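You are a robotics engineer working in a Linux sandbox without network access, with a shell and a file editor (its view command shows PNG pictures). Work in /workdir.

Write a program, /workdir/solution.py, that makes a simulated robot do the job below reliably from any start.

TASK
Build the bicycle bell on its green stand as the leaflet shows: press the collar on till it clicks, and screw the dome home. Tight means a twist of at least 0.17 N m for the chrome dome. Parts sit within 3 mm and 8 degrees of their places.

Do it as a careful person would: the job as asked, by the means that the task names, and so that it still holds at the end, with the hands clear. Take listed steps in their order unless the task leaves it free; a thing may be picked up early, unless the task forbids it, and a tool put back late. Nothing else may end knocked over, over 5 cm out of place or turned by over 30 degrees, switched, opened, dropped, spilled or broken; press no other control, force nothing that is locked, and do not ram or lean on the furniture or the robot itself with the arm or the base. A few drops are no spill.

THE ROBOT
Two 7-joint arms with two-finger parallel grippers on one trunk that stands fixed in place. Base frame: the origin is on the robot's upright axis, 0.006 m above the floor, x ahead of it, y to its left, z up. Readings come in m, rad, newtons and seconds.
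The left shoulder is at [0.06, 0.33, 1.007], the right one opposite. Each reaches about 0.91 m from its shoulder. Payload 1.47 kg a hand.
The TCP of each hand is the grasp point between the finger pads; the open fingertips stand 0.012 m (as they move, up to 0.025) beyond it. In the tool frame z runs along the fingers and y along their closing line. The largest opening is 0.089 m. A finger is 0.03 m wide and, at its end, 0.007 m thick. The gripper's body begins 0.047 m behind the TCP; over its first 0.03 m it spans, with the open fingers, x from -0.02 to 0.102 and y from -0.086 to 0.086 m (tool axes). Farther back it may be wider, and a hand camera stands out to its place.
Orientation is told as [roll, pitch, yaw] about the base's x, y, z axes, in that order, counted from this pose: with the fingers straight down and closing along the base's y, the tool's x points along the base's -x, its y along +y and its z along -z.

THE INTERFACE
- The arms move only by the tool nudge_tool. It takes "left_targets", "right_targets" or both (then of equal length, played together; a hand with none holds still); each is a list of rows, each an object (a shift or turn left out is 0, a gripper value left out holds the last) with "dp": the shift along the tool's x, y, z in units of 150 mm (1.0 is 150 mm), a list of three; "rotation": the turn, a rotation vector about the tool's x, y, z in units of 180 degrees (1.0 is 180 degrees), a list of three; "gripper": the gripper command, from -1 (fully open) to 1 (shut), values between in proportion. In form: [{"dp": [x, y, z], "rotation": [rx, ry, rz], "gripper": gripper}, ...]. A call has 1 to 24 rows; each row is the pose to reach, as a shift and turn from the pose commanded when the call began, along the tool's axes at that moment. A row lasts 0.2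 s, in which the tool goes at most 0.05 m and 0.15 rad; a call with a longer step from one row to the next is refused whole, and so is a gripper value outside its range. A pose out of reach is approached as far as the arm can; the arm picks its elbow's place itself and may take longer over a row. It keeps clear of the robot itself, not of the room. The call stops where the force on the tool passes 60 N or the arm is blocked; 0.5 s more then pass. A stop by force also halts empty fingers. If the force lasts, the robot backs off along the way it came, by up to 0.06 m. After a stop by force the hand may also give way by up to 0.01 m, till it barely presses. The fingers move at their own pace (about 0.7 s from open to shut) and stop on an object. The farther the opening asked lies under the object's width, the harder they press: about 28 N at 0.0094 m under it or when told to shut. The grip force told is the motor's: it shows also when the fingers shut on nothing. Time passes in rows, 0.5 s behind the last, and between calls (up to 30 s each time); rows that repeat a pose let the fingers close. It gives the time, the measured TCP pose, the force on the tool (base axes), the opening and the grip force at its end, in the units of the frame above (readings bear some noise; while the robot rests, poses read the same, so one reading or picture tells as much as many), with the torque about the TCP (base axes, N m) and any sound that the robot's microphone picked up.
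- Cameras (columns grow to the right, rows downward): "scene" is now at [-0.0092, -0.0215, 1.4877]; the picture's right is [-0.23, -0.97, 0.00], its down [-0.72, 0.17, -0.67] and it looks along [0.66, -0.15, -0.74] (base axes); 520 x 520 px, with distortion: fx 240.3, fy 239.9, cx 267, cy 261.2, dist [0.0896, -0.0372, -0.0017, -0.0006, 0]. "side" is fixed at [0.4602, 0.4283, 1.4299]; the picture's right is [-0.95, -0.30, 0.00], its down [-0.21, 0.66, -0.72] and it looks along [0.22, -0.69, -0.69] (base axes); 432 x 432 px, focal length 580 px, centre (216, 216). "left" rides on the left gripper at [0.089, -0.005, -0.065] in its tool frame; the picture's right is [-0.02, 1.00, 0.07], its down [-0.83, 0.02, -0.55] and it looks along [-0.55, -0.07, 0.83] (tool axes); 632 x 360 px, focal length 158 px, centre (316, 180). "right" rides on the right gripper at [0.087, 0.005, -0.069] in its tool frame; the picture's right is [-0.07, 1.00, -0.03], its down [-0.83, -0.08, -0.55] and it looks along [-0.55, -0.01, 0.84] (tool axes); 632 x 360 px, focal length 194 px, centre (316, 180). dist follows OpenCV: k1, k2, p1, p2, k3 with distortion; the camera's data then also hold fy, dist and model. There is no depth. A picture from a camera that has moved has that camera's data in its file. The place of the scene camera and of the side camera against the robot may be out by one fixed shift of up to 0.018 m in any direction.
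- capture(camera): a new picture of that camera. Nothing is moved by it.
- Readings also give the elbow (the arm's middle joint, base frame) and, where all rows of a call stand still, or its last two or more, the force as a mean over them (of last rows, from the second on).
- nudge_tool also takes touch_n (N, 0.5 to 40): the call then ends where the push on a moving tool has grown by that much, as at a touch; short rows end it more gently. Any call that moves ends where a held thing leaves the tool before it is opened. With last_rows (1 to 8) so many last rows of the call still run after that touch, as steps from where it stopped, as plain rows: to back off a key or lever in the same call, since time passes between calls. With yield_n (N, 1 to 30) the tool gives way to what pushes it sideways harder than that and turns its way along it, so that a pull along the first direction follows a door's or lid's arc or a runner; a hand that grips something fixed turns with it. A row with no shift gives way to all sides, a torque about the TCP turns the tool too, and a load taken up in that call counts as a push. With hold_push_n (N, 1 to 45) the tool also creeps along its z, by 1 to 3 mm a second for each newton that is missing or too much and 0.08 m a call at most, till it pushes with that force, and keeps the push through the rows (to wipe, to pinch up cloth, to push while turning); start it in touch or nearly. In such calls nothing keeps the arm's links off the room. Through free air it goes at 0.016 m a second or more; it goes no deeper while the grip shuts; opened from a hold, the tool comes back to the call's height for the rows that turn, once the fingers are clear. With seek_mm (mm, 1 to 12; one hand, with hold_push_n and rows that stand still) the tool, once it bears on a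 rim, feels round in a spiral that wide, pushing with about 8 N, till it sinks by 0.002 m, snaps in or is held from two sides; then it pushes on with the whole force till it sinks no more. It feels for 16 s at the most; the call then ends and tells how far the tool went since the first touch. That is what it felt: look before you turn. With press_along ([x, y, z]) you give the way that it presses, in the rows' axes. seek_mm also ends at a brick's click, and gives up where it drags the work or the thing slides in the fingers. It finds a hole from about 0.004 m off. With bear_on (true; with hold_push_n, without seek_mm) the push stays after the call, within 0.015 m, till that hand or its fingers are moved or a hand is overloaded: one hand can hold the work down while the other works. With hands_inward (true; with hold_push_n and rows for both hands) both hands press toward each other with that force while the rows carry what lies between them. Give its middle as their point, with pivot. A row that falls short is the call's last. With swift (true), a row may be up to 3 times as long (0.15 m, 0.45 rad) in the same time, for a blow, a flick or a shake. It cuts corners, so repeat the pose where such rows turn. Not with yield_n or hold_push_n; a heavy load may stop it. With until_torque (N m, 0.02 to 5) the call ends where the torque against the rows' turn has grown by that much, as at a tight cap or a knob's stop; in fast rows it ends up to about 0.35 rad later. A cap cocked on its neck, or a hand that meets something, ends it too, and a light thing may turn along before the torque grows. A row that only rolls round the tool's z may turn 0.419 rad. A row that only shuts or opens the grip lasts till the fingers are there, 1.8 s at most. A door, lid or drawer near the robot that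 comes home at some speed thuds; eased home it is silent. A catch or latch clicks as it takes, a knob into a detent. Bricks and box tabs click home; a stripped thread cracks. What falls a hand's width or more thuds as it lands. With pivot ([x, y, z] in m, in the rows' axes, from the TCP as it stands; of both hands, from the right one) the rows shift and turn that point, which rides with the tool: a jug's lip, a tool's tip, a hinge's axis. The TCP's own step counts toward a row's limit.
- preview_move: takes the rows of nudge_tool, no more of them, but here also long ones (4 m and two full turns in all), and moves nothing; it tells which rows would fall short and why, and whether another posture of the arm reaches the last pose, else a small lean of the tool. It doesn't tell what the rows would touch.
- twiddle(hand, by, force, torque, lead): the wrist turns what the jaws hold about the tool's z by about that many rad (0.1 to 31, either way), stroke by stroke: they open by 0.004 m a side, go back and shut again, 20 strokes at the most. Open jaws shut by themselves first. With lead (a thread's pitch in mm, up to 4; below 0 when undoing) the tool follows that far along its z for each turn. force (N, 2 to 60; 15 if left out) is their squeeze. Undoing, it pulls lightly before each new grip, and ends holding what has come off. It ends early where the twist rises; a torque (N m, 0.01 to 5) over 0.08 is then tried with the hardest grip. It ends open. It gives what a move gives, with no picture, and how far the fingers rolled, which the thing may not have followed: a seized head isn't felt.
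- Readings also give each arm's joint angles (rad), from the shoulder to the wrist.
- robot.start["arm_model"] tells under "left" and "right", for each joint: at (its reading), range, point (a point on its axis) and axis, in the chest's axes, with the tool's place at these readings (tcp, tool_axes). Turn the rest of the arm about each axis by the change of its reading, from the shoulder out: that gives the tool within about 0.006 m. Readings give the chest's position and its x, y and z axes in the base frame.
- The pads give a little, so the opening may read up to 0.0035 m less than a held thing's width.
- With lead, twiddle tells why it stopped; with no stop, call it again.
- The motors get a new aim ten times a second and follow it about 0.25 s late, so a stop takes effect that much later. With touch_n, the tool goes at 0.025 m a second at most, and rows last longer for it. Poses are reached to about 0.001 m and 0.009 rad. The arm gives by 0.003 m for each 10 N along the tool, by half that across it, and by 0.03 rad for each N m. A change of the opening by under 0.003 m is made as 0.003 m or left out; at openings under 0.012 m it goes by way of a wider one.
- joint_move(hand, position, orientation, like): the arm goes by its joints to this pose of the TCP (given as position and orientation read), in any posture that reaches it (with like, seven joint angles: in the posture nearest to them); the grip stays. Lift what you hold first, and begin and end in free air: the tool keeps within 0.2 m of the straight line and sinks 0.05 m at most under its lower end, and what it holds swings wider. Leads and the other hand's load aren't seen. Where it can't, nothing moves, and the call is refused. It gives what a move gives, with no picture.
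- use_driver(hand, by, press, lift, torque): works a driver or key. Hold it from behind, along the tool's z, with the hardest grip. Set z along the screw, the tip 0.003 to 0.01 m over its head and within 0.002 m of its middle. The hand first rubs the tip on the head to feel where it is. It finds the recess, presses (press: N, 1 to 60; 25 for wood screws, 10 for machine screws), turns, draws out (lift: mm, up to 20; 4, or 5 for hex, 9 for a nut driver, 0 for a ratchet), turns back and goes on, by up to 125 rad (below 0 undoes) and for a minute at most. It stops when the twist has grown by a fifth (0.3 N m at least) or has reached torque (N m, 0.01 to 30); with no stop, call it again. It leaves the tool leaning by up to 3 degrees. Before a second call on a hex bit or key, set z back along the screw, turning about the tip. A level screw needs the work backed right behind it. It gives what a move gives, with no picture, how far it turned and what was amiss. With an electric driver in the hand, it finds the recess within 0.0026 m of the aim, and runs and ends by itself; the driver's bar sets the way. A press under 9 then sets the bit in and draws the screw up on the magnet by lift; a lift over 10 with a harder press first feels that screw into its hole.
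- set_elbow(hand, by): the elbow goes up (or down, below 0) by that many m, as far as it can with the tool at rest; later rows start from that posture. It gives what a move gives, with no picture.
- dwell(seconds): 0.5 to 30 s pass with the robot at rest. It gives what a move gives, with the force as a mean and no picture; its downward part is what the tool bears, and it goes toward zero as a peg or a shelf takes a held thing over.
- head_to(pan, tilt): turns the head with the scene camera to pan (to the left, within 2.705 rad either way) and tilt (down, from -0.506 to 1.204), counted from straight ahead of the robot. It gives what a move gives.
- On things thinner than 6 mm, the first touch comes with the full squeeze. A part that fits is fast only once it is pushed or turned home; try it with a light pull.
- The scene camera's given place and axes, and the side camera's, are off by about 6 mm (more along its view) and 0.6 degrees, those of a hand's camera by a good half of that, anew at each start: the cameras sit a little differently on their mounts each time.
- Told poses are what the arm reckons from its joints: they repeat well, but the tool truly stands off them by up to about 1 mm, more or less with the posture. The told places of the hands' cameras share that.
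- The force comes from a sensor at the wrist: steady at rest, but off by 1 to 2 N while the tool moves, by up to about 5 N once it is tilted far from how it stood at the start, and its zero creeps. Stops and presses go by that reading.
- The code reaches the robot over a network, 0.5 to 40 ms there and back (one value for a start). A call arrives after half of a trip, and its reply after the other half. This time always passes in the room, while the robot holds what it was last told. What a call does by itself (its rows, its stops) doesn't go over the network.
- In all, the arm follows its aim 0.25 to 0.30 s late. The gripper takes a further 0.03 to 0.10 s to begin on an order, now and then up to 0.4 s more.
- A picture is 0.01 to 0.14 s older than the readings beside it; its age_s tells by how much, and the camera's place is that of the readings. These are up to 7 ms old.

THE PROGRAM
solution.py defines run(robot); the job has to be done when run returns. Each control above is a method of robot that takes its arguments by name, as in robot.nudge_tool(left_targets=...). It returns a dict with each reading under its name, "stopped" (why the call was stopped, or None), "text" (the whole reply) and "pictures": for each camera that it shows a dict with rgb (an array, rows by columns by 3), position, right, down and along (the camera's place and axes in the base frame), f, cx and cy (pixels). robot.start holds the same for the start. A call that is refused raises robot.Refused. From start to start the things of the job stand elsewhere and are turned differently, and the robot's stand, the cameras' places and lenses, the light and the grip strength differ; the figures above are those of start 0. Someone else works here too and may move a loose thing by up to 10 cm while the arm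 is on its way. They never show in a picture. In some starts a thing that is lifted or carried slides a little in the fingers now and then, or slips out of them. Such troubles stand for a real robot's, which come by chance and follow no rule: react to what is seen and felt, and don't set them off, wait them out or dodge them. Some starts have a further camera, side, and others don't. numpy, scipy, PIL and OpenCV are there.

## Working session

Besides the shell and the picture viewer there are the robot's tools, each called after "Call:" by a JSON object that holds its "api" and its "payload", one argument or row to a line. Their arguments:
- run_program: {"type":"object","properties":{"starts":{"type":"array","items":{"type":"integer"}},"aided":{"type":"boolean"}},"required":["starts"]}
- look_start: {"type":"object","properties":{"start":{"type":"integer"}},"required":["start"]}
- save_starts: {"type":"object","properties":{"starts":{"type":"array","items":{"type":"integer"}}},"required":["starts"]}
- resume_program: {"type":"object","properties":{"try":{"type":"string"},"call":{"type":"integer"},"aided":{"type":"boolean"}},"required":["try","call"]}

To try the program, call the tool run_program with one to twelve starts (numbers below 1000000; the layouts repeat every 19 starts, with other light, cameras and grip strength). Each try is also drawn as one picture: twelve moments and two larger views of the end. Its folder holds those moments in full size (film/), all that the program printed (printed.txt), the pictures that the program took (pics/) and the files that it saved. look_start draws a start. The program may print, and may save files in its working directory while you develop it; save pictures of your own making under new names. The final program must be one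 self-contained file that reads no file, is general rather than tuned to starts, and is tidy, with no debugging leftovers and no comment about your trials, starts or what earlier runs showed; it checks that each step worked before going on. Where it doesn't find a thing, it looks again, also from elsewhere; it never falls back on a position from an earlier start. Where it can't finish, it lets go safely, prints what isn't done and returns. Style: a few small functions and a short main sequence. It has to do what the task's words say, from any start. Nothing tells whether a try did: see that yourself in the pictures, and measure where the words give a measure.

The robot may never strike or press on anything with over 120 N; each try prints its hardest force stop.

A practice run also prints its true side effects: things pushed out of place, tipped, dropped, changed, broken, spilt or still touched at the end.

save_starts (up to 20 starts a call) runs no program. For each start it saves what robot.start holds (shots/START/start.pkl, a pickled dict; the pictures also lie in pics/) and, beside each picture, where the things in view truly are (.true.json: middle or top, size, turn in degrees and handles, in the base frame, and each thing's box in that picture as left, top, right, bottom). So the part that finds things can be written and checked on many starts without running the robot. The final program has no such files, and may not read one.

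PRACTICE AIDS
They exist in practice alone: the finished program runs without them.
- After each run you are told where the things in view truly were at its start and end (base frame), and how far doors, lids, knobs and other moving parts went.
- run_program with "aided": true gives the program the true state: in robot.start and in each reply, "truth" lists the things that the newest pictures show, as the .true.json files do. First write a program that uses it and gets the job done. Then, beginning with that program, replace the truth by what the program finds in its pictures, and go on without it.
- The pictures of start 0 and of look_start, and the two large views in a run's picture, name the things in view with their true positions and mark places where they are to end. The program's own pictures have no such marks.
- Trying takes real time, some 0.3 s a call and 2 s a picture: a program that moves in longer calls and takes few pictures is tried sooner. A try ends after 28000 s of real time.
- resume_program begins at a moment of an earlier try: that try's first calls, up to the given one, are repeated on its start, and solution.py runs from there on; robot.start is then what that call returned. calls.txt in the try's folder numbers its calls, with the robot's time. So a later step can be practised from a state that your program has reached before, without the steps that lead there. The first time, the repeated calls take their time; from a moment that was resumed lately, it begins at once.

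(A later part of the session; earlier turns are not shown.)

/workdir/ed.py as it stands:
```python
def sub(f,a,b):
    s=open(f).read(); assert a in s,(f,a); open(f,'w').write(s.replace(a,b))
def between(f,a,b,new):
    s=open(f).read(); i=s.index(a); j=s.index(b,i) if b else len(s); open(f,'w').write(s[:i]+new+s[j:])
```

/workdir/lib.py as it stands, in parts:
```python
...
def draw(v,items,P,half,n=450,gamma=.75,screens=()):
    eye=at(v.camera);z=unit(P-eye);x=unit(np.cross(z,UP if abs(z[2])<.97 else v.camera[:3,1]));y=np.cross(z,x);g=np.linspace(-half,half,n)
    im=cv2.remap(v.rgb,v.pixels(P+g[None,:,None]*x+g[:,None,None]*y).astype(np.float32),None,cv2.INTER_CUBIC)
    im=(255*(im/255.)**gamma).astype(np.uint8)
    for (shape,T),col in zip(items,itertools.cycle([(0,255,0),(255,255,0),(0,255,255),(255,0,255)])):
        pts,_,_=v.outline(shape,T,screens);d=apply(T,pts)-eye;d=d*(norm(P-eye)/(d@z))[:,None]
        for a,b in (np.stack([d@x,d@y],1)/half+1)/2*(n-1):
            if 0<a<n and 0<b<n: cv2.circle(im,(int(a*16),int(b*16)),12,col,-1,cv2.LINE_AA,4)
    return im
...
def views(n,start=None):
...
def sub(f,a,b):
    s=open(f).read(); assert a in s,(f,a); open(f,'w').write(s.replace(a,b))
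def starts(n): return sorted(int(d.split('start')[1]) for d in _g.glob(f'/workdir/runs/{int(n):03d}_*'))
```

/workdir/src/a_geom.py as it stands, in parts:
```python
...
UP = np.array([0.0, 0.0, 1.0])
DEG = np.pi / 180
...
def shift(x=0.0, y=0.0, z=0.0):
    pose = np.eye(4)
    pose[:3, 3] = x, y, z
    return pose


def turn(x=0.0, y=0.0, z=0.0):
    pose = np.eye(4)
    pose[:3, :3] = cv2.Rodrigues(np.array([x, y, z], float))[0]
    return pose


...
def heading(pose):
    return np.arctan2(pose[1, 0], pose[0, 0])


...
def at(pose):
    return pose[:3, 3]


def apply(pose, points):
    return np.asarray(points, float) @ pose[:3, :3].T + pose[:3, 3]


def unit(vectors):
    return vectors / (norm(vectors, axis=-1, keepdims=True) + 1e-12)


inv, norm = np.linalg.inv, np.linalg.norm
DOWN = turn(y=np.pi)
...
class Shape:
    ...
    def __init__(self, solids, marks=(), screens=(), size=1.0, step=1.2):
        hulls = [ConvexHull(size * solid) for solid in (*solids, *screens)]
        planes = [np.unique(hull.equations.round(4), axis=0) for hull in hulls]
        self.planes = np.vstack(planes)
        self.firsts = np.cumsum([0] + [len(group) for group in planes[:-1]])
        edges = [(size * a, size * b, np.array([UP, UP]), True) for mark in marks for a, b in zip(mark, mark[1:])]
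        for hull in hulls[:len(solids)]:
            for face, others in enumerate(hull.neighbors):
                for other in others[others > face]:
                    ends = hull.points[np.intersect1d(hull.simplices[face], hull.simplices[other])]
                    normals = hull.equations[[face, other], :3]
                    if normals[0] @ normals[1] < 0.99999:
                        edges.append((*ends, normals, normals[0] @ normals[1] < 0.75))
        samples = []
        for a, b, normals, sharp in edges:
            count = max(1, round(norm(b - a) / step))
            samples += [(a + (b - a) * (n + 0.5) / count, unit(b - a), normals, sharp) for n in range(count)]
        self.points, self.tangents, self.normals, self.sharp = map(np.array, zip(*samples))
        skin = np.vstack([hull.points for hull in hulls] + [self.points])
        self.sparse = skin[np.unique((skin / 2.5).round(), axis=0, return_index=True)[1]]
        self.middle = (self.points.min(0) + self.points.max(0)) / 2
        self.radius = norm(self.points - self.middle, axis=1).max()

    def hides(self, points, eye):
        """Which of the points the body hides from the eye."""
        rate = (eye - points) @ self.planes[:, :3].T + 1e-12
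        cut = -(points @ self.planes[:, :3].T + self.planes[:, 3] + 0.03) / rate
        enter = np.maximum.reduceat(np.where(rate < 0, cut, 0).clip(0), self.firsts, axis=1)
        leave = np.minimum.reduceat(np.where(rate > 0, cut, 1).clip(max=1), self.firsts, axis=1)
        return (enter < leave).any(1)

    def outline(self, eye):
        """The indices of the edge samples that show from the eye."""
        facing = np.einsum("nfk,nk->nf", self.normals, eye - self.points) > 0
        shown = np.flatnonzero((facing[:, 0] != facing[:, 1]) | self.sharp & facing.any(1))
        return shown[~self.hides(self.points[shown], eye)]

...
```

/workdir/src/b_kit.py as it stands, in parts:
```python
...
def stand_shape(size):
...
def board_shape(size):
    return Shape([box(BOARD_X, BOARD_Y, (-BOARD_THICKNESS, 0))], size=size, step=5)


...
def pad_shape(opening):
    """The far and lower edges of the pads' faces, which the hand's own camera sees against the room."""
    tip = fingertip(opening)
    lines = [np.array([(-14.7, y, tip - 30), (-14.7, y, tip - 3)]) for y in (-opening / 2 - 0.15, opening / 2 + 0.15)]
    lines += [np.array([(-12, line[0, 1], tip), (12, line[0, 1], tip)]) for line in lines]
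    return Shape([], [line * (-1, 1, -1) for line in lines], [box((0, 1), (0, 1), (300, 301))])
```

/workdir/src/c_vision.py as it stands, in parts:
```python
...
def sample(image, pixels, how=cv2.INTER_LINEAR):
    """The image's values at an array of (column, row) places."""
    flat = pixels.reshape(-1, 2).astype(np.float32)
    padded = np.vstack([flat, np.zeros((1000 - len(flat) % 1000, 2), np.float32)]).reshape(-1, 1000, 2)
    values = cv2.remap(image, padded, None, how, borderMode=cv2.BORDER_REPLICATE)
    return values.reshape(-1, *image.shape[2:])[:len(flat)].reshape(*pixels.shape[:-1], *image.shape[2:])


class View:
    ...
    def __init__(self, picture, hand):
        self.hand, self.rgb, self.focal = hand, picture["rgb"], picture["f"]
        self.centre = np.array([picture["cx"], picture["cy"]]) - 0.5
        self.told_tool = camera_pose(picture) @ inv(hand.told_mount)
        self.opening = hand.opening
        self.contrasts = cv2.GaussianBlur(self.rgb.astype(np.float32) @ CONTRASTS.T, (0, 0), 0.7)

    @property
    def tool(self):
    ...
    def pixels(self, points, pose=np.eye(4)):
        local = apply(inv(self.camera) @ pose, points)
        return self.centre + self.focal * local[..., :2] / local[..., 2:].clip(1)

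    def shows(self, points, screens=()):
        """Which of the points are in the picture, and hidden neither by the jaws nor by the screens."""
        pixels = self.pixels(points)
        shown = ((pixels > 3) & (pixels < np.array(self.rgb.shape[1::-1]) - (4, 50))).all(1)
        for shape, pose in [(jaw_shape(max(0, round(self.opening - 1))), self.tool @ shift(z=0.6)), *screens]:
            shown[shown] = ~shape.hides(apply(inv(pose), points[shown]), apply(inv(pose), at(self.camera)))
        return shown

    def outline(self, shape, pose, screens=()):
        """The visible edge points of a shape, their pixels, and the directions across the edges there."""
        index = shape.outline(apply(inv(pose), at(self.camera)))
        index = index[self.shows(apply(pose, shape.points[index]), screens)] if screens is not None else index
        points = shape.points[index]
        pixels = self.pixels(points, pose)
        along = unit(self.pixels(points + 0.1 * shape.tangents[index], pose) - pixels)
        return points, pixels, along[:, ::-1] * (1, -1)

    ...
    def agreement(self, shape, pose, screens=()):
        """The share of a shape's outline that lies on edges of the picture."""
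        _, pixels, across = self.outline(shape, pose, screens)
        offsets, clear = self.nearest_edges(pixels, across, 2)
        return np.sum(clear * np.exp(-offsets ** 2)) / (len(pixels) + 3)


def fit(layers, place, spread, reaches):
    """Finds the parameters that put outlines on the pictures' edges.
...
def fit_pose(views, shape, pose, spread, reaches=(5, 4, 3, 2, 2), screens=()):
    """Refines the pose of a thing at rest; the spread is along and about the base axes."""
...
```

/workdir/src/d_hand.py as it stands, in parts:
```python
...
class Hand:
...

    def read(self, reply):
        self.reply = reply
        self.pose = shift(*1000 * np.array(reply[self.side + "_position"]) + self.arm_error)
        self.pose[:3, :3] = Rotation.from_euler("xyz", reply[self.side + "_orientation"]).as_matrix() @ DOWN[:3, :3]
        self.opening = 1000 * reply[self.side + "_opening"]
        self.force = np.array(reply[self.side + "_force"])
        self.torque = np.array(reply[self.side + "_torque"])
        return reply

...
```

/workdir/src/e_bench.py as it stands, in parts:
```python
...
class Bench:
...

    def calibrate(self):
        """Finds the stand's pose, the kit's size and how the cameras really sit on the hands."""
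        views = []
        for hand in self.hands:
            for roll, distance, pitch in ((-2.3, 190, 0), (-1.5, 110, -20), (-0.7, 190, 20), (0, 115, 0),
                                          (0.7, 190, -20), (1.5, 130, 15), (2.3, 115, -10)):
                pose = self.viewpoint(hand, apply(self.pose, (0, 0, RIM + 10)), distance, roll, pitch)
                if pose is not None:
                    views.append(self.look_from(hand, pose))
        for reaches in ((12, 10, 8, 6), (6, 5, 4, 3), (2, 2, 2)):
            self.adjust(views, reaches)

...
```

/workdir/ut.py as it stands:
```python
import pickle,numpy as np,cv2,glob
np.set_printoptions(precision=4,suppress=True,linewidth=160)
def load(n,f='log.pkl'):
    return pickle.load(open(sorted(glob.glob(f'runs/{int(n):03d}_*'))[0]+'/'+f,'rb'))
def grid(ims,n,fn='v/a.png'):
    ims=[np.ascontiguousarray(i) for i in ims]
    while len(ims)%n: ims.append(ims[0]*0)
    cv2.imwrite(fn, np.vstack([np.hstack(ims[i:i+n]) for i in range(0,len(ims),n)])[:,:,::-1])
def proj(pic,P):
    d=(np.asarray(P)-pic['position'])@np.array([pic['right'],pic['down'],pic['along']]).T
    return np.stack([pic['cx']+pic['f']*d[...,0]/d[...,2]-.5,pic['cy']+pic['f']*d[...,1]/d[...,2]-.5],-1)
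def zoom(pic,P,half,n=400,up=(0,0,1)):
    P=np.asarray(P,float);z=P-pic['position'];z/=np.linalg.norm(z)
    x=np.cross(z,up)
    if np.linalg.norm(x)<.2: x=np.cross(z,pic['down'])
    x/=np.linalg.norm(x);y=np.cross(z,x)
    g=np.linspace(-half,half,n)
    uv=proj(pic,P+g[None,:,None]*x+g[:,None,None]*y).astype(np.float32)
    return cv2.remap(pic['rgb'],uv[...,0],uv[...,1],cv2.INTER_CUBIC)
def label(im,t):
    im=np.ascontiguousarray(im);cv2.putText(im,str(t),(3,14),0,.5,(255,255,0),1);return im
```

View /workdir/v/a.png

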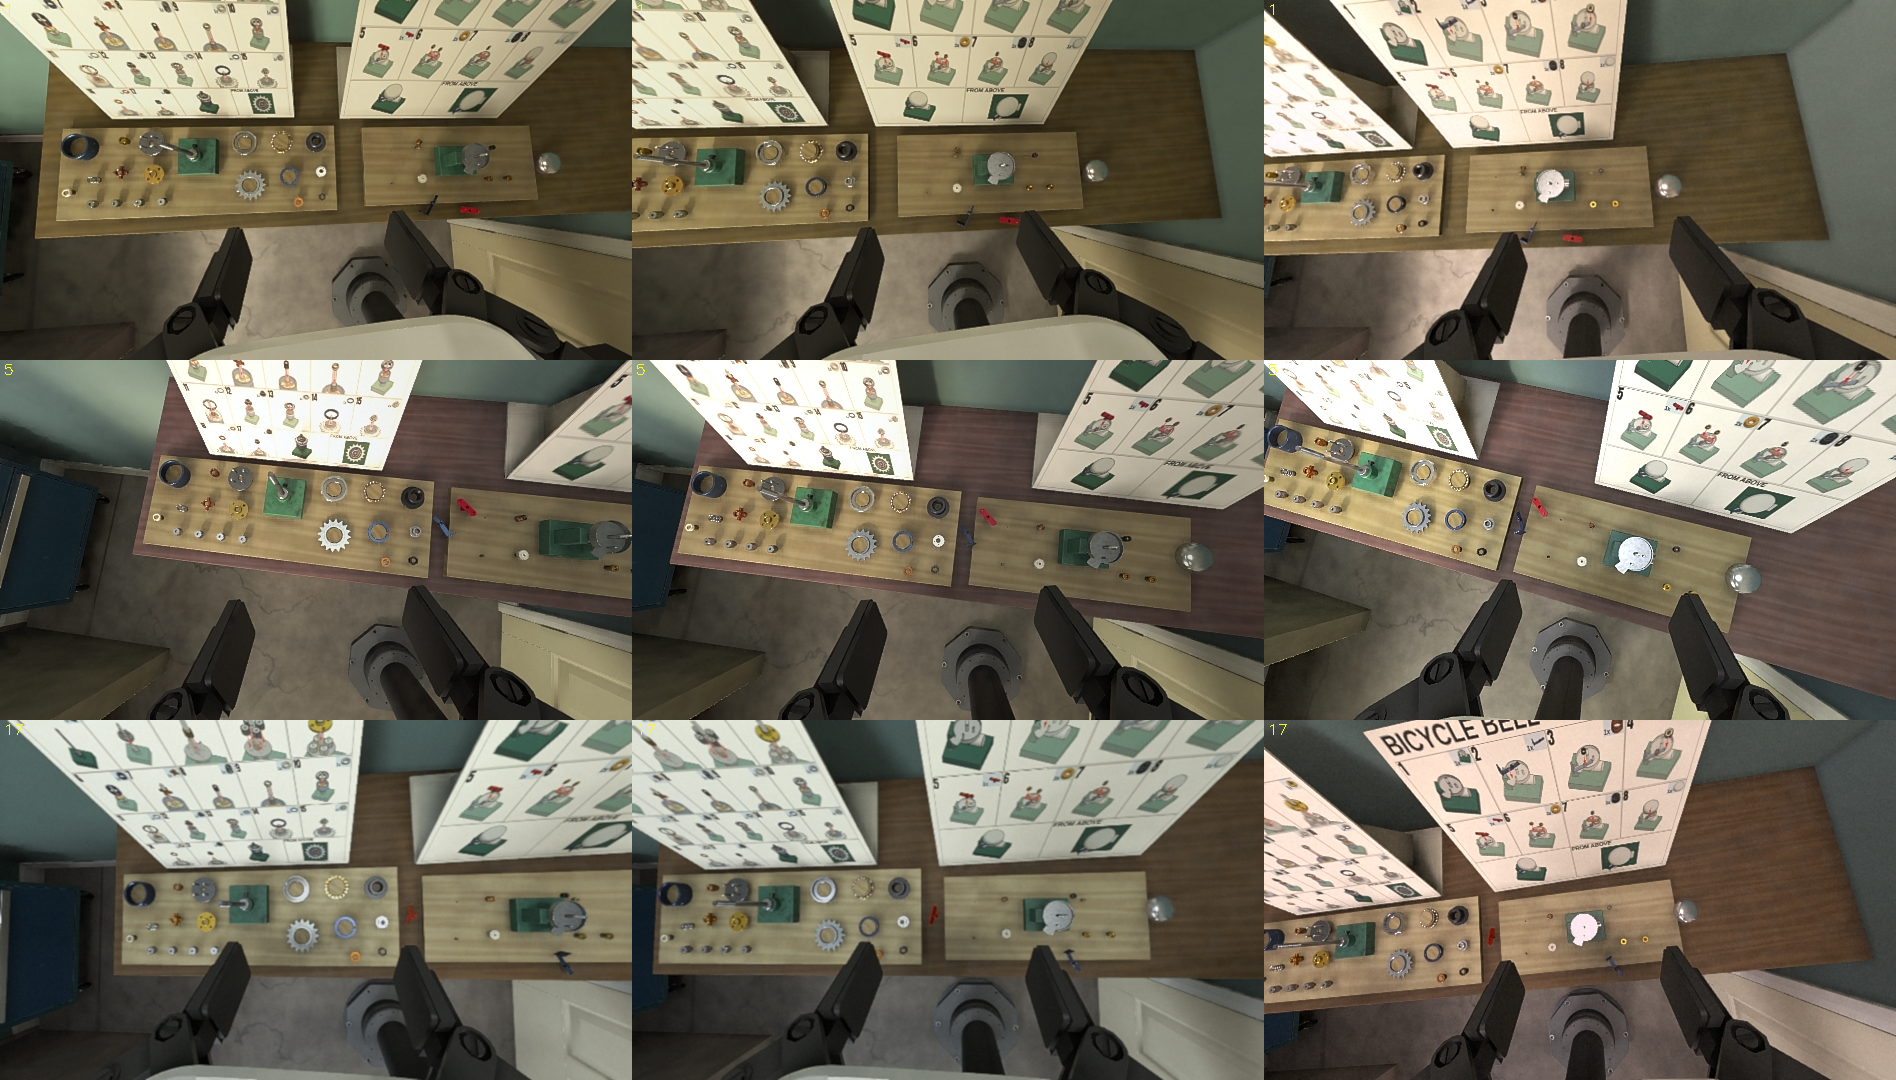

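```bash
cd /workdir && python3 - <<'EOF'
from ed import *
between('src/a_geom.py',"    def hides(","    def outline(",'''    def hides(self, points, eye):
        """Which of the points the body hides from the eye."""
        hidden = norm(np.cross(unit(points - eye), self.middle - eye), axis=1) < self.radius
        rate = (eye - points[hidden]) @ self.planes[:, :3].T + 1e-12
        cut = -(points[hidden] @ self.planes[:, :3].T + self.planes[:, 3] + 0.03) / rate
        enter = np.maximum.reduceat(np.where(rate < 0, cut, 0).clip(0), self.firsts, axis=1)
        leave = np.minimum.reduceat(np.where(rate > 0, cut, 1).clip(max=1), self.firsts, axis=1)
        hidden[hidden] = (enter < leave).any(1)
        return hidden

''')
sub('src/a_geom.py',"""        self.middle = (self.points.min(0) + self.points.max(0)) / 2
        self.radius = norm(self.points - self.middle, axis=1).max()""","""        self.middle = (skin.min(0) + skin.max(0)) / 2
        self.radius = norm(skin - self.middle, axis=1).max()""")
sub('src/c_vision.py',"""(0, 0), 0.7)
""","""(0, 0), 0.7)
        self.tints = np.log(self.rgb.astype(np.float32) + 8) @ TINTS.T
""")
sub('src/c_vision.py',"""np.float32)


def camera_pose""","""np.float32)
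TINTS = np.array([[0.33, 0.34, 0.33], [1, -1, 0], [0, 1, -1]], np.float32)


def camera_pose""")
sub('src/c_vision.py',"""    def outline(self, shape""","""    def tints_at(self, points, screens=()):
        \"\"\"Brightness, red over green and green over blue (as logarithms); masked where out of sight.\"\"\"
        hidden = ~self.shows(points.reshape(-1, 3), screens)
        return np.ma.array(sample(self.tints, self.pixels(points)), mask=hidden.repeat(3))

    def outline(self, shape""")
between('src/e_bench.py',"\n    def calibrate(",None,"")
EOF
cat > src/f_find.py <<'EOF'


# ---------------------------------------------------------------- finding the stand

def plane(xs, ys, z):
    return np.stack(np.broadcast_arrays(np.arange(*xs), np.arange(*ys)[:, None], z), axis=2).astype(float)


def blur(image, sigma):
    return cv2.GaussianBlur(np.asarray(image, np.float32), (0, 0), sigma)


def peaks(scores, count, apart):
    """The indices of the highest peaks."""
    tops = np.argwhere(scores == maximum_filter(scores, apart))
    return sorted(map(tuple, tops), key=lambda top: -scores[top])[:count]


def green_patches(views):
    """The places in the work space where the pictures agree on a green patch of the stand's size."""
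    points = np.array([plane((400, 900, 8), (-500, 500, 8), z) for z in range(690, 840, 10)])
    green = np.ma.mean([-view.tints_at(points)[..., 1].clip(-0.2, 0.05) for view in views], axis=0).filled(0)
    scores = np.array([blur(layer, 3) - 1.5 * blur(layer, 8) for layer in green])
    return [points[top] for top in peaks(scores, 6, (9, 11, 11))]


def fit_kit(bench, views, pose, size, reaches, with_board=True, trust=1e-3):
    """Fits the stand's pose and size and, as far as the views are trusted for it, the errors of the hands."""
    stand = stand_shape(size)
    layers = [(view, stand, ()) for view in views]
    layers += [(view, board_shape(size), [(stand, pose)]) for view in views if with_board]
    pads = [(view, pad_shape(view.opening), None) for view in views[::2]]
    errors = np.array([[*hand.mount_error, *hand.arm_error] for hand in bench.hands])

    def moved(change):
        return pose @ shift(*change[:3]) @ turn(z=change[3] * DEG)

    def place(change):
        for hand, error in zip(bench.hands, errors + change[5:].reshape(2, 9)):
            hand.set_errors(error[:6], error[6:])
        grown = moved(change) @ np.diag([1 + change[4]] * 3 + [1])
        return [grown] * len(layers) + [view.tool @ DOWN for view, _, _ in pads]

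    slack = trust * np.array([4, 4, 6, 0.4, 0.4, 0.4, 0.3, 0.3, 0.3] * 2)
    change = fit(layers + pads, place, [10, 10, 10, 8, 0.05, *slack], reaches)
    return moved(change), size * (1 + change[4])


def kit_agreement(views, pose, size):
    return np.mean([view.agreement(shape, pose) for shape in (stand_shape(size), board_shape(size)) for view in views])


def spot_stand(bench, views):
    """The pose and size with which the stand fits these pictures best."""
    guesses = []
    for point, skew in itertools.product(green_patches(views), (-10, 10)):
        pose = shift(*point - 20 * UP) @ turn(z=np.arctan2(point[1], point[0]) + (skew - 90) * DEG)
        guesses.append(fit_kit(bench, views, pose, 1.0, (8, 6, 4, 3), with_board=False))
    guesses.sort(key=lambda guess: -sum(view.agreement(stand_shape(guess[1]), guess[0]) for view in views))
    guesses = [fit_kit(bench, views, *guess, (8, 6, 5, 4, 3, 2), trust=0.3) for guess in guesses[:1]]
    return guesses[0]
EOF
python3 - <<'EOF'
from ed import *
sub('src/d_hand.py',"""    def read(self, reply):""","""    def set_errors(self, mount_error, arm_error):
        self.mount_error, self.arm_error = mount_error, arm_error
        self.read(self.reply)

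    def read(self, reply):""")
sub('src/f_find.py',"np.ma.mean([-view.tints_at(points)[..., 1].clip(-0.2, 0.05) for view in views], axis=0).filled(0)","-np.ma.stack([view.tints_at(points)[..., 1] for view in views]).clip(-0.2, 0.05).mean(0).filled(0)")
EOF
cat > t3.py <<'EOF'
from lib import *
for s in starts(15):
    b,V=views(15,s);T=b.pose;k=b.size
    for h in b.hands: h.set_errors(np.zeros(6),np.zeros(3))
    t=time.time();P=green_patches(V[:4]);print(s,[apply(inv(T),p).round().tolist() for p in P],time.time()-t)
    p,z=spot_stand(b,V[:4]);print('   ',at(inv(T)@p),heading(inv(T)@p)/DEG,z/k,kit_agreement(V[:4],p,z),np.array([v.agreement(stand_shape(z),p) for v in V[:4]]),time.time()-t)
EOF
python3 t3.py
```

```text
1 [[-517.0, 9.0, 67.0], [4.0, -2.0, -23.0], [485.0, -161.0, 47.0], [-163.0, 133.0, 17.0], [-182.0, 188.0, -63.0], [260.0, -141.0, 77.0]] 0.4532148838043213
    [  0.99   0.56 -11.22] -0.1295537797139744 1.0270935688794571 0.5705861876474915 [0.35 0.55 0.42 0.54] 4.670357704162598
3 [[0.0, -3.0, -8.0], [657.0, 88.0, -38.0], [598.0, -194.0, -58.0], [-314.0, 291.0, 72.0], [-94.0, 131.0, 22.0], [-352.0, 111.0, 82.0]] 0.45413637161254883
    [ 1.09 -1.15 -1.21] -0.06129899176293095 1.005970593143847 0.6967348117751946 [0.57 0.54 0.61 0.63] 4.963967561721802
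5 [[-572.0, 20.0, 18.0], [3.0, 4.0, -2.0], [374.0, -183.0, -2.0], [7.0, 143.0, 28.0], [246.0, 12.0, 8.0], [194.0, 148.0, 38.0]] 0.40134572982788086
    [-0.29 -0.29 -0.55] -0.06032691797369859 1.0024014529430734 0.57961116412228 [0.32 0.43 0.69 0.61] 4.703066110610962
6 [[-0.0, -8.0, -14.0], [-397.0, 321.0, 46.0], [501.0, -181.0, -14.0], [566.0, 83.0, 16.0], [-150.0, 153.0, -4.0], [40.0, 156.0, 16.0]] 0.45317840576171875
    [-0.38 -0.54 -0.84] -0.013660301639783103 1.0030364839232992 0.7277322191013911 [0.65 0.56 0.69 0.68] 5.136890888214111
11 [[-570.0, 14.0, 25.0], [-2.0, -1.0, -5.0], [366.0, -142.0, 75.0], [-109.0, 129.0, 25.0], [-426.0, 139.0, 35.0], [-149.0, 179.0, -45.0]] 0.4443471431732178
    [-108.75  130.14    4.85] -0.6120723647335301 0.9205957068188505 0.18981902280179785 [0.23 0.19 0.22 0.22] 5.187196254730225
16 [[-602.0, 31.0, -17.0], [6.0, -1.0, -17.0], [390.0, -153.0, 53.0], [-130.0, 135.0, 13.0], [102.0, 191.0, -7.0], [-186.0, 191.0, 83.0]] 0.42141246795654297
    [ -0.33  -0.07 -10.57] -0.015475385036023817 1.0254532114194674 0.597255817758757 [0.46 0.46 0.55 0.55] 4.9182775020599365
17 [[-573.0, 30.0, 6.0], [10.0, -5.0, -24.0], [-115.0, 133.0, 16.0], [416.0, -125.0, 86.0], [415.0, -157.0, -14.0], [77.0, 146.0, 46.0]] 0.406937837600708
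    [  1.93  -0.5  -14.58] 0.371605794504916 1.0318637851821826 0.5919238026968071 [0.35 0.54 0.48 0.55] 4.8251354694366455
```

```bash
cd /workdir && python3 - <<'EOF'
from ed import *
between('src/f_find.py',"def fit_kit(",None,'''def fit_kit(hands, views, pose, size, errors, reaches):
    """Fits the stand's pose, the kit's size and the errors of the hands. Gives the agreement and these."""
    stand, board = stand_shape(size), board_shape(size)
    layers = [(view, *layer) for view in views for layer in ((stand, ()), (board, [(stand, pose)]))]
    pads = [(view, pad_shape(view.opening), None) for view in views[::2]]

    def changed(change):
        return pose @ shift(*change[:3]) @ turn(z=change[3] * DEG), size * (1 + change[4]), errors + change[5:]

    def place(change):
        new_pose, new_size, new_errors = changed(change)
        for hand, error in zip(hands, np.split(new_errors, 2)):
            hand.set_errors(error[:6], error[6:])
        grown = new_pose @ np.diag([new_size / size] * 3 + [1])
        return [grown] * len(layers) + [view.tool @ DOWN for view, _, _ in pads]

    change = fit(layers + pads, place, [10, 10, 10, 8, 0.05] + [3, 3, 5, 0.3, 0.3, 0.3, 0.3, 0.3, 0.3] * 2, reaches)
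    shares = [view.agreement(shape, pose, screens) for (view, shape, screens), pose in zip(layers, place(change))]
    return np.mean(shares), *changed(change)


def spot_stand(hands, views):
    """The stand's pose, the kit's size and the errors of the hands, roughly; None if it is not in the pictures."""
    for point in green_patches(views):
        facing = np.arctan2(point[1], point[0]) - np.pi / 2
        poses = [shift(*point + z * UP) @ turn(z=facing + skew * DEG) for z in (-25, -5, 15) for skew in (-10, 0, 10)]
        fits = [fit_kit(hands, views, pose, 1.0, np.zeros(18), (10, 8, 8, 6, 5, 4, 3, 2)) for pose in poses]
        agreement, *best = max(fits, key=lambda found: found[0])
        print(np.array([f[0] for f in fits]))
        if agreement > 0.4:
            return best
    return None
''')
sub('src/f_find.py',"range(690, 840, 10)","range(700, 840, 10)")
EOF
cat > t3.py <<'EOF'
from lib import *
for s in starts(15):
    b,V=views(15,s);T=b.pose;k=b.size;E=np.concatenate([[*h.mount_error,*h.arm_error] for h in b.hands])
    for h in b.hands: h.set_errors(np.zeros(6),np.zeros(3))
    t=time.time()
    p,z,e=spot_stand(b.hands,V[:4]);print(s,at(inv(T)@p),heading(inv(T)@p)/DEG,z/k,time.time()-t)
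    a,p,z,e=fit_kit(b.hands,V[4:18],p,z,e,(8,6,5,4,3,2,2,2));print('   ',a,at(inv(T)@p),z/k,e-E)
EOF
python3 t3.py
```

```text
[0.18 0.18 0.17 0.18 0.17 0.16 0.17 0.17 0.17]
[0.22 0.6  0.19 0.7  0.7  0.7  0.7  0.7  0.7 ]
1 [ 0.37  0.35 -0.1 ] -0.15780984146923985 1.0013277145254347 7.893585205078125
    0.7161602310341496 [-0.   -0.01 -0.  ] 0.9998562919091172 [ 0.01  0.05 -0.03 -0.   -0.    0.    0.03  0.01 -0.12  0.01 -0.07  0.09 -0.   -0.    0.01 -0.03 -0.01  0.09]
[0.6  0.7  0.61 0.7  0.7  0.7  0.7  0.7  0.7 ]
3 [ 0.29  0.93 -0.48] -0.09404772088064946 1.0027375720987277 4.404009580612183
    0.6803788681664844 [ 0.   -0.01  0.04] 0.9998292478071759 [ 0.01  0.01  0.01  0.   -0.    0.   -0.01 -0.01  0.01  0.01  0.01  0.   -0.   -0.    0.    0.01  0.01 -0.01]
[0.21 0.22 0.22 0.21 0.21 0.2  0.21 0.19 0.19]
[0.28 0.49 0.49 0.7  0.73 0.73 0.73 0.73 0.73]
5 [-0.2   0.51  0.61] -0.06327590631712456 0.9984527902282552 7.902754783630371
    0.7119636777071234 [0.   0.   0.03] 0.9997897387491294 [-0.    0.02 -0.01  0.    0.   -0.    0.02 -0.   -0.03  0.02 -0.01  0.02  0.   -0.01  0.   -0.02 -0.    0.02]
[0.27 0.74 0.74 0.33 0.74 0.74 0.37 0.74 0.74]
6 [-0.3   0.53 -0.86] -0.07291286737183786 1.0033064492548744 4.097106456756592
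    0.682644017800316 [0. 0. 0.] 0.9998983002774939 [ 0.    0.02 -0.    0.   -0.    0.    0.   -0.01 -0.04 -0.   -0.03  0.04 -0.    0.    0.   -0.01  0.01  0.04]
[0.16 0.15 0.15 0.15 0.14 0.15 0.15 0.15 0.15]
[0.19 0.54 0.56 0.38 0.74 0.74 0.74 0.74 0.74]
11 [-0.29  0.02 -0.12] -0.034582147380132926 1.0023004980655785 7.372649431228638
    0.7022482905792243 [-0.   -0.    0.01] 1.0000335158849014 [ 0.    0.01 -0.01  0.   -0.    0.    0.01  0.    0.01  0.01  0.01 -0.01  0.   -0.    0.   -0.01  0.   -0.  ]
[0.16 0.17 0.18 0.15 0.17 0.18 0.14 0.16 0.16]
[0.19 0.56 0.52 0.23 0.74 0.74 0.27 0.74 0.74]
16 [-0.38  0.13 -0.33] 0.020035181472616292 1.0019497634606511 7.09966778755188
    0.6938759029369633 [ 0.   -0.   -0.02] 1.0000433097865509 [ 0.01  0.01 -0.01  0.   -0.    0.   -0.   -0.   -0.03 -0.   -0.03  0.02 -0.    0.    0.    0.   -0.    0.03]
[0.21 0.21 0.2  0.21 0.19 0.2  0.19 0.2  0.19]
[0.19 0.57 0.57 0.25 0.64 0.72 0.3  0.72 0.72]
17 [ 0.39  1.66 -0.69] 0.32357228508564106 1.003505729572262 7.011638879776001
    0.6393670872412406 [ 0.01  0.01 -0.02] 1.0003617025076954 [-0.03 -0.05  0.01  0.    0.01 -0.01 -0.02  0.01  0.12 -0.1   0.11 -0.12  0.01  0.03 -0.03  0.01 -0.02 -0.15]
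```

```bash
cd /workdir && python3 - <<'EOF'
from ed import *
sub('src/f_find.py',"for z in (-25, -5, 15)","for z in (-8, 12)")
sub('src/f_find.py',"        print(np.array([f[0] for f in fits]))\n        if agreement > 0.4:","        if agreement > 0.45:")
EOF
cat > t4.py <<'EOF'
from lib import *
ims=[]
for s in starts(15):
    b,V=views(15,s);S=[v for v in V if 'survey' in v.tag]
    P=apply(b.pose,plane((-310,340,1),(-160,115,1),8))
    M=np.ma.stack([v.tints_at(P,[(b.stand,b.pose)]) for v in S])
    B=apply(b.pose,plane((-200,200,8),(-90,80,8),0))
    ref=np.array([np.ma.median(v.tints_at(B,[(b.stand,b.pose)]).reshape(-1,3),axis=0) for v in S]);print(s,ref.round(2).tolist())
    m=np.ma.median(M-ref[:,None,None],axis=0).filled(0)+[4.9,.12,.35]
    im=(np.exp(m@inv(TINTS).T)-8).clip(0,255).astype(np.uint8)[::-1]
    ims.append(label(cv2.resize(im,None,fx=1.4,fy=1.4),s))
grid(ims,2)
EOF
python3 t4.py
```

```text
1 [[4.78000020980835, 0.1599999964237213, 0.3499999940395355], [4.900000095367432, 0.1599999964237213, 0.33000001311302185], [4.78000020980835, 0.15000000596046448, 0.3400000035762787], [4.71999979019165, 0.1599999964237213, 0.3499999940395355], [4.619999885559082, 0.15000000596046448, 0.4099999964237213], [4.570000171661377, 0.15000000596046448, 0.4000000059604645]]
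3 [[4.800000190734863, 0.11999999731779099, 0.20000000298023224], [4.760000228881836, 0.11999999731779099, 0.1899999976158142], [4.699999809265137, 0.019999999552965164, 0.20999999344348907], [4.690000057220459, 0.019999999552965164, 0.20999999344348907], [4.690000057220459, 0.029999999329447746, 0.20000000298023224], [4.789999961853027, 0.029999999329447746, 0.20999999344348907]]
5 [[4.829999923706055, 0.07999999821186066, 0.2800000011920929], [4.800000190734863, 0.07999999821186066, 0.27000001072883606], [4.739999771118164, 0.07999999821186066, 0.2800000011920929], [4.71999979019165, 0.09000000357627869, 0.28999999165534973], [4.630000114440918, 0.10999999940395355, 0.2800000011920929], [4.650000095367432, 0.10999999940395355, 0.27000001072883606]]
6 [[4.829999923706055, 0.07000000029802322, 0.23000000417232513], [4.820000171661377, 0.05999999865889549, 0.23000000417232513], [4.670000076293945, 0.10999999940395355, 0.1599999964237213], [4.78000020980835, 0.10999999940395355, 0.1599999964237213], [4.789999961853027, 0.10999999940395355, 0.15000000596046448], [4.789999961853027, 0.11999999731779099, 0.1599999964237213]]
11 [[4.710000038146973, 0.11999999731779099, 0.25], [4.760000228881836, 0.11999999731779099, 0.23999999463558197], [4.699999809265137, 0.11999999731779099, 0.25], [4.789999961853027, 0.11999999731779099, 0.25], [4.789999961853027, 0.10000000149011612, 0.2800000011920929], [4.71999979019165, 0.10000000149011612, 0.27000001072883606]]
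16 [[5.039999961853027, 0.1599999964237213, 0.30000001192092896], [5.050000190734863, 0.1599999964237213, 0.28999999165534973], [5.079999923706055, 0.1599999964237213, 0.28999999165534973], [4.940000057220459, 0.1599999964237213, 0.30000001192092896], [4.929999828338623, 0.15000000596046448, 0.30000001192092896], [4.960000038146973, 0.15000000596046448, 0.30000001192092896]]
17 [[4.880000114440918, 0.18000000715255737, 0.25], [4.929999828338623, 0.18000000715255737, 0.23999999463558197], [4.840000152587891, 0.17000000178813934, 0.25], [4.789999961853027, 0.17000000178813934, 0.25999999046325684], [4.769999980926514, 0.05999999865889549, 0.25], [4.75, 0.05999999865889549, 0.23999999463558197]]
```

View /workdir/v/a.png

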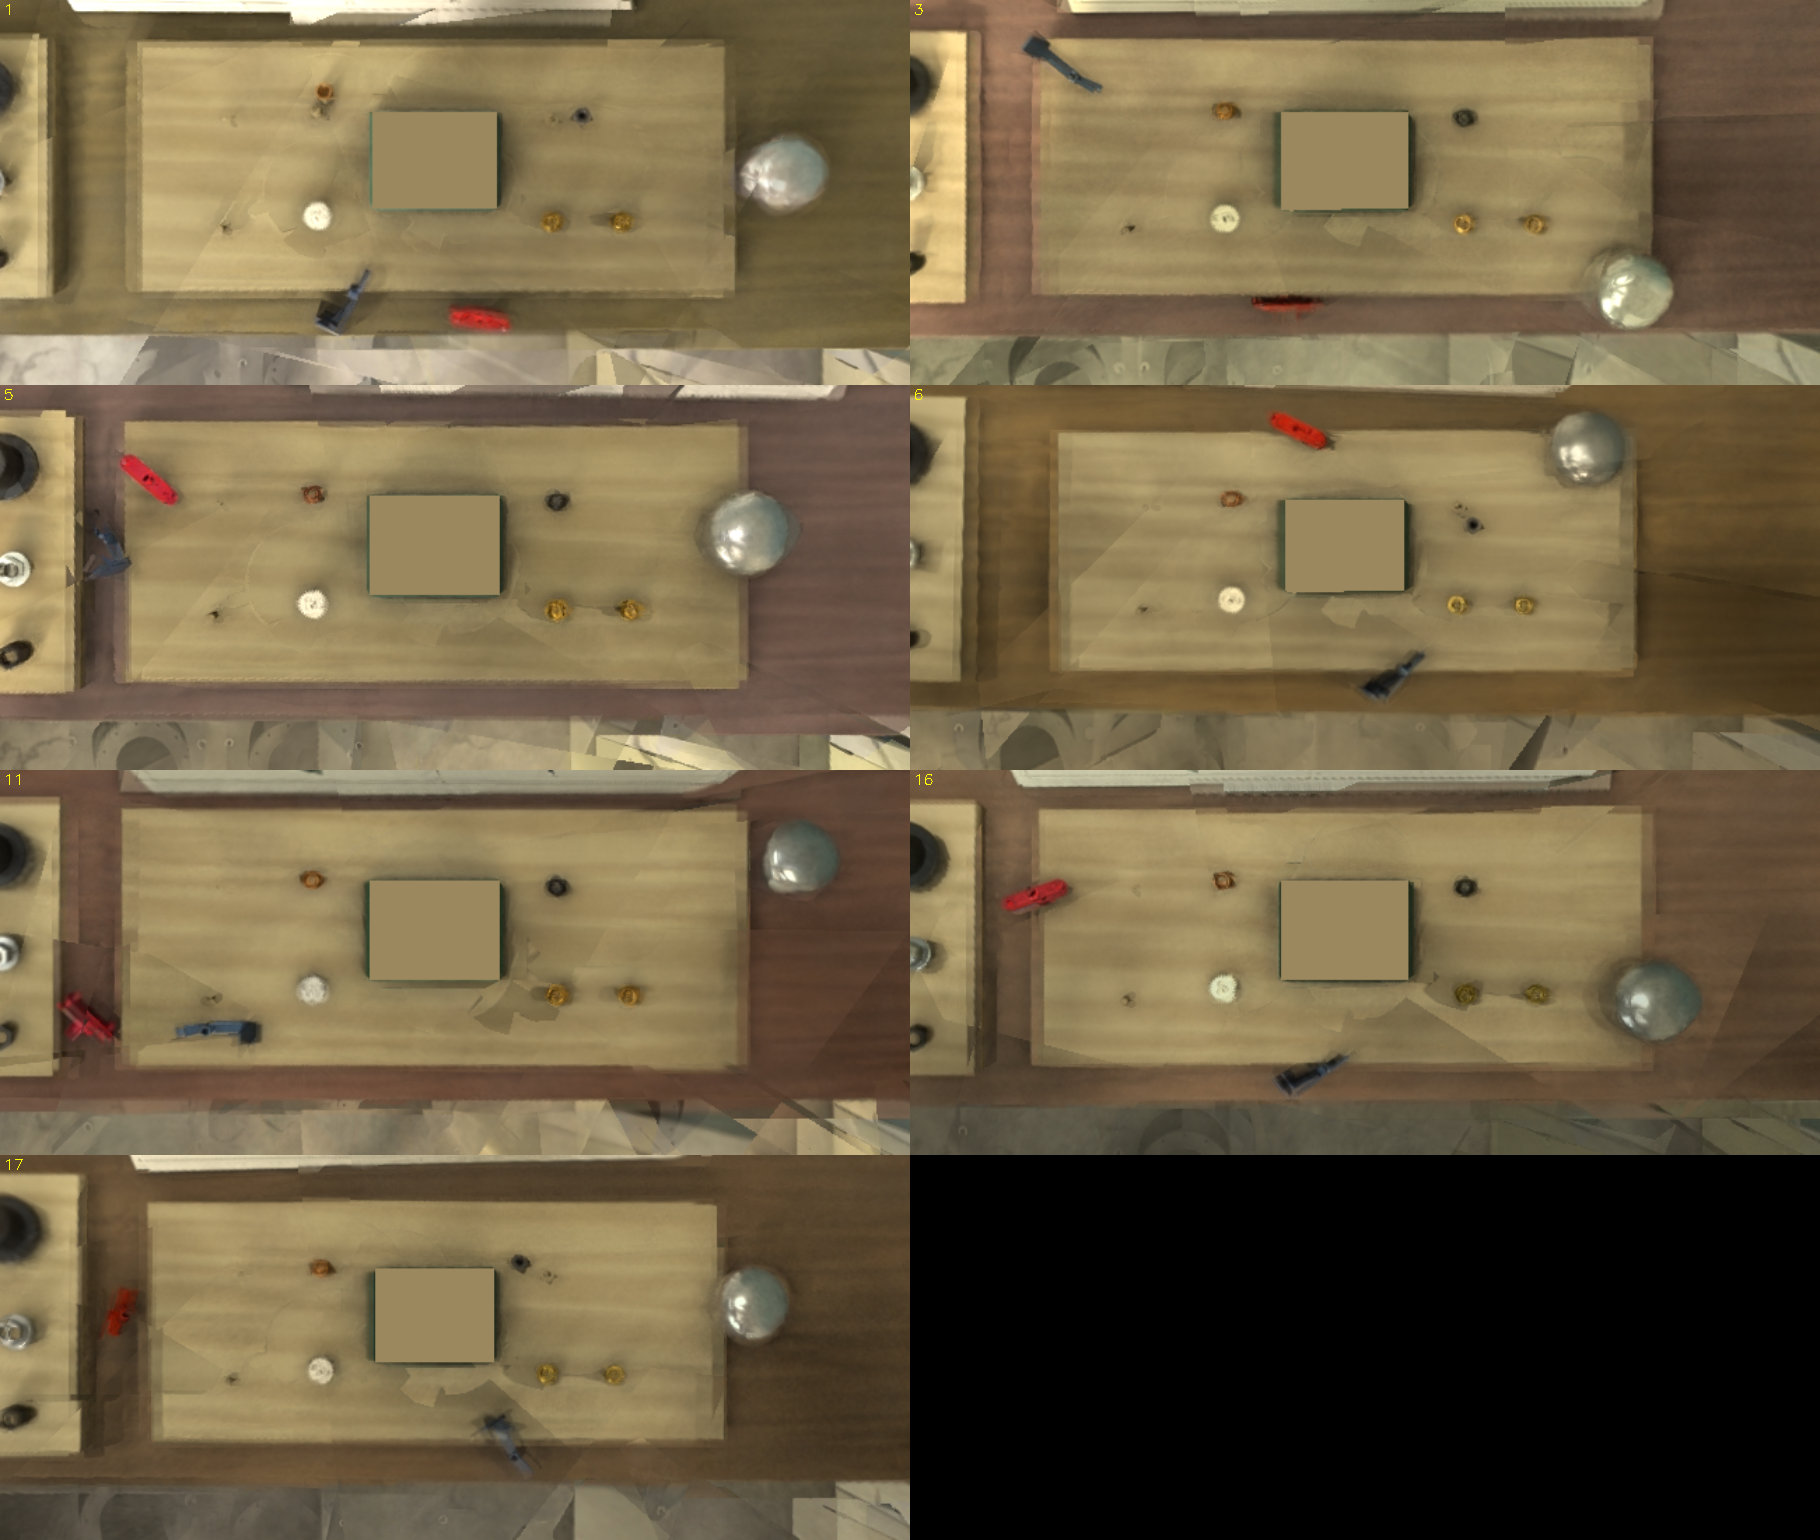

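```bash
cd /workdir && cat >> lib.py <<'EOF'
NAMES={'lever':'thumb lever','spring':'lever spring','cog':'cog','spinner':'spinner','ring':'striker ring','collar':'collar','dome':'chrome dome'}
def truth_of(b,part):
    return min(b.L['truth'][NAMES[part.name]],key=lambda t:t['centre'][2]-.01*t['centre'][1])
def true_pose(b,part):
    t=truth_of(b,part);R=turn(z=(t['yaw']+(35.8 if part.name=='lever' else 0))*DEG)
    return shift(*1000*np.array(t['centre'])-apply(R,part.shape.middle))@R
EOF
cat > t5.py <<'EOF'
from lib import *
D={}
for s in starts(15):
    b,V=views(15,s);S=[v for v in V if 'survey' in v.tag]
    B=apply(b.pose,plane((-200,200,16),(-90,80,16),0));scr=[(b.stand,b.pose)]
    ref={h:np.ma.median(np.ma.vstack([v.tints_at(B,scr).reshape(-1,3) for v in V[:18] if v.hand is h]),axis=0) for h in b.hands}
    for v in S:
        D.setdefault('board',[]).append(np.ma.compress_rows(v.tints_at(B,scr).reshape(-1,3)-ref[v.hand]))
        D.setdefault('table',[]).append(np.ma.compress_rows(v.tints_at(apply(b.pose,plane((330,400,8),(-90,80,8),-12)),scr).reshape(-1,3)-ref[v.hand]))
    for p in b.parts[:5]+b.parts[6:]:
        if truth_of(b,p)['tilt']>3 and p.name!='dome': continue
        W=[v for v in V if v.tag==p.name]
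        T=fit_pose(W,p.shape,true_pose(b,p),[3,3,.7,.01,.01,5],(8,6,5,4,3,2,2))
        rng=np.random.default_rng(0);Q=p.shape.middle+rng.uniform(-1,1,(20000,3))*p.shape.radius
        hh=np.maximum.reduceat(Q@p.shape.planes[:,:3].T+p.shape.planes[:,3],p.shape.firsts,axis=1).min(1);Q=Q[hh<-.5][:100]
        for v in W+S: D.setdefault(p.name,[]).append(np.ma.compress_rows(v.tints_at(apply(T,Q),scr)-ref[v.hand]))
ims=[]
for n,d in D.items():
    d=np.vstack([x for x in d if len(x)]);print(n,len(d),*np.percentile(d,[10,50,90],axis=0).T)
    for a,c,ra,rc in ((1,2,(-1,2),(-1.2,1.8)),(0,2,(-2,1),(-1.2,1.8))):
        H=np.histogram2d(d[:,c],d[:,a],100,[rc,ra])[0][::-1];im=cv2.resize((255*(H/H.max())**.4).astype(np.uint8),None,fx=3,fy=3);im=np.dstack([im]*3)
        im[180,:,0]=150;im[:,int(-ra[0]*100),0]=150;ims.append(label(im,n))
grid(ims,6)
EOF
python3 t5.py
```

```text
board 6972 [-0.24  0.02  0.17] [-0.02  0.    0.02] [-0.02  0.    0.02]
table 4602 [-0.76 -0.51 -0.29] [0.02 0.11 0.18] [-0.2  -0.03  0.15]
spring 5072 [-1.2  -0.52 -0.14] [0.02 0.23 0.41] [0.01 0.23 0.66]
cog 4838 [-0.01  0.41  0.64] [-0.1  -0.07 -0.04] [-0.21 -0.15 -0.05]
spinner 2642 [-1.54 -0.73 -0.23] [0.64 1.19 1.62] [-0.59 -0.21  0.28]
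ring 5354 [-0.99 -0.35  0.3 ] [0.   0.11 0.21] [0.09 0.44 0.81]
collar 4952 [-1.58 -0.88 -0.38] [-0.1  -0.05  0.03] [-0.25 -0.13  0.03]
dome 4783 [-0.56 -0.09  0.38] [-0.19 -0.1  -0.04] [-0.25 -0.19 -0.11]
lever 982 [-1.33 -0.78 -0.28] [-0.32 -0.2  -0.05] [-0.52 -0.38 -0.2 ]
```

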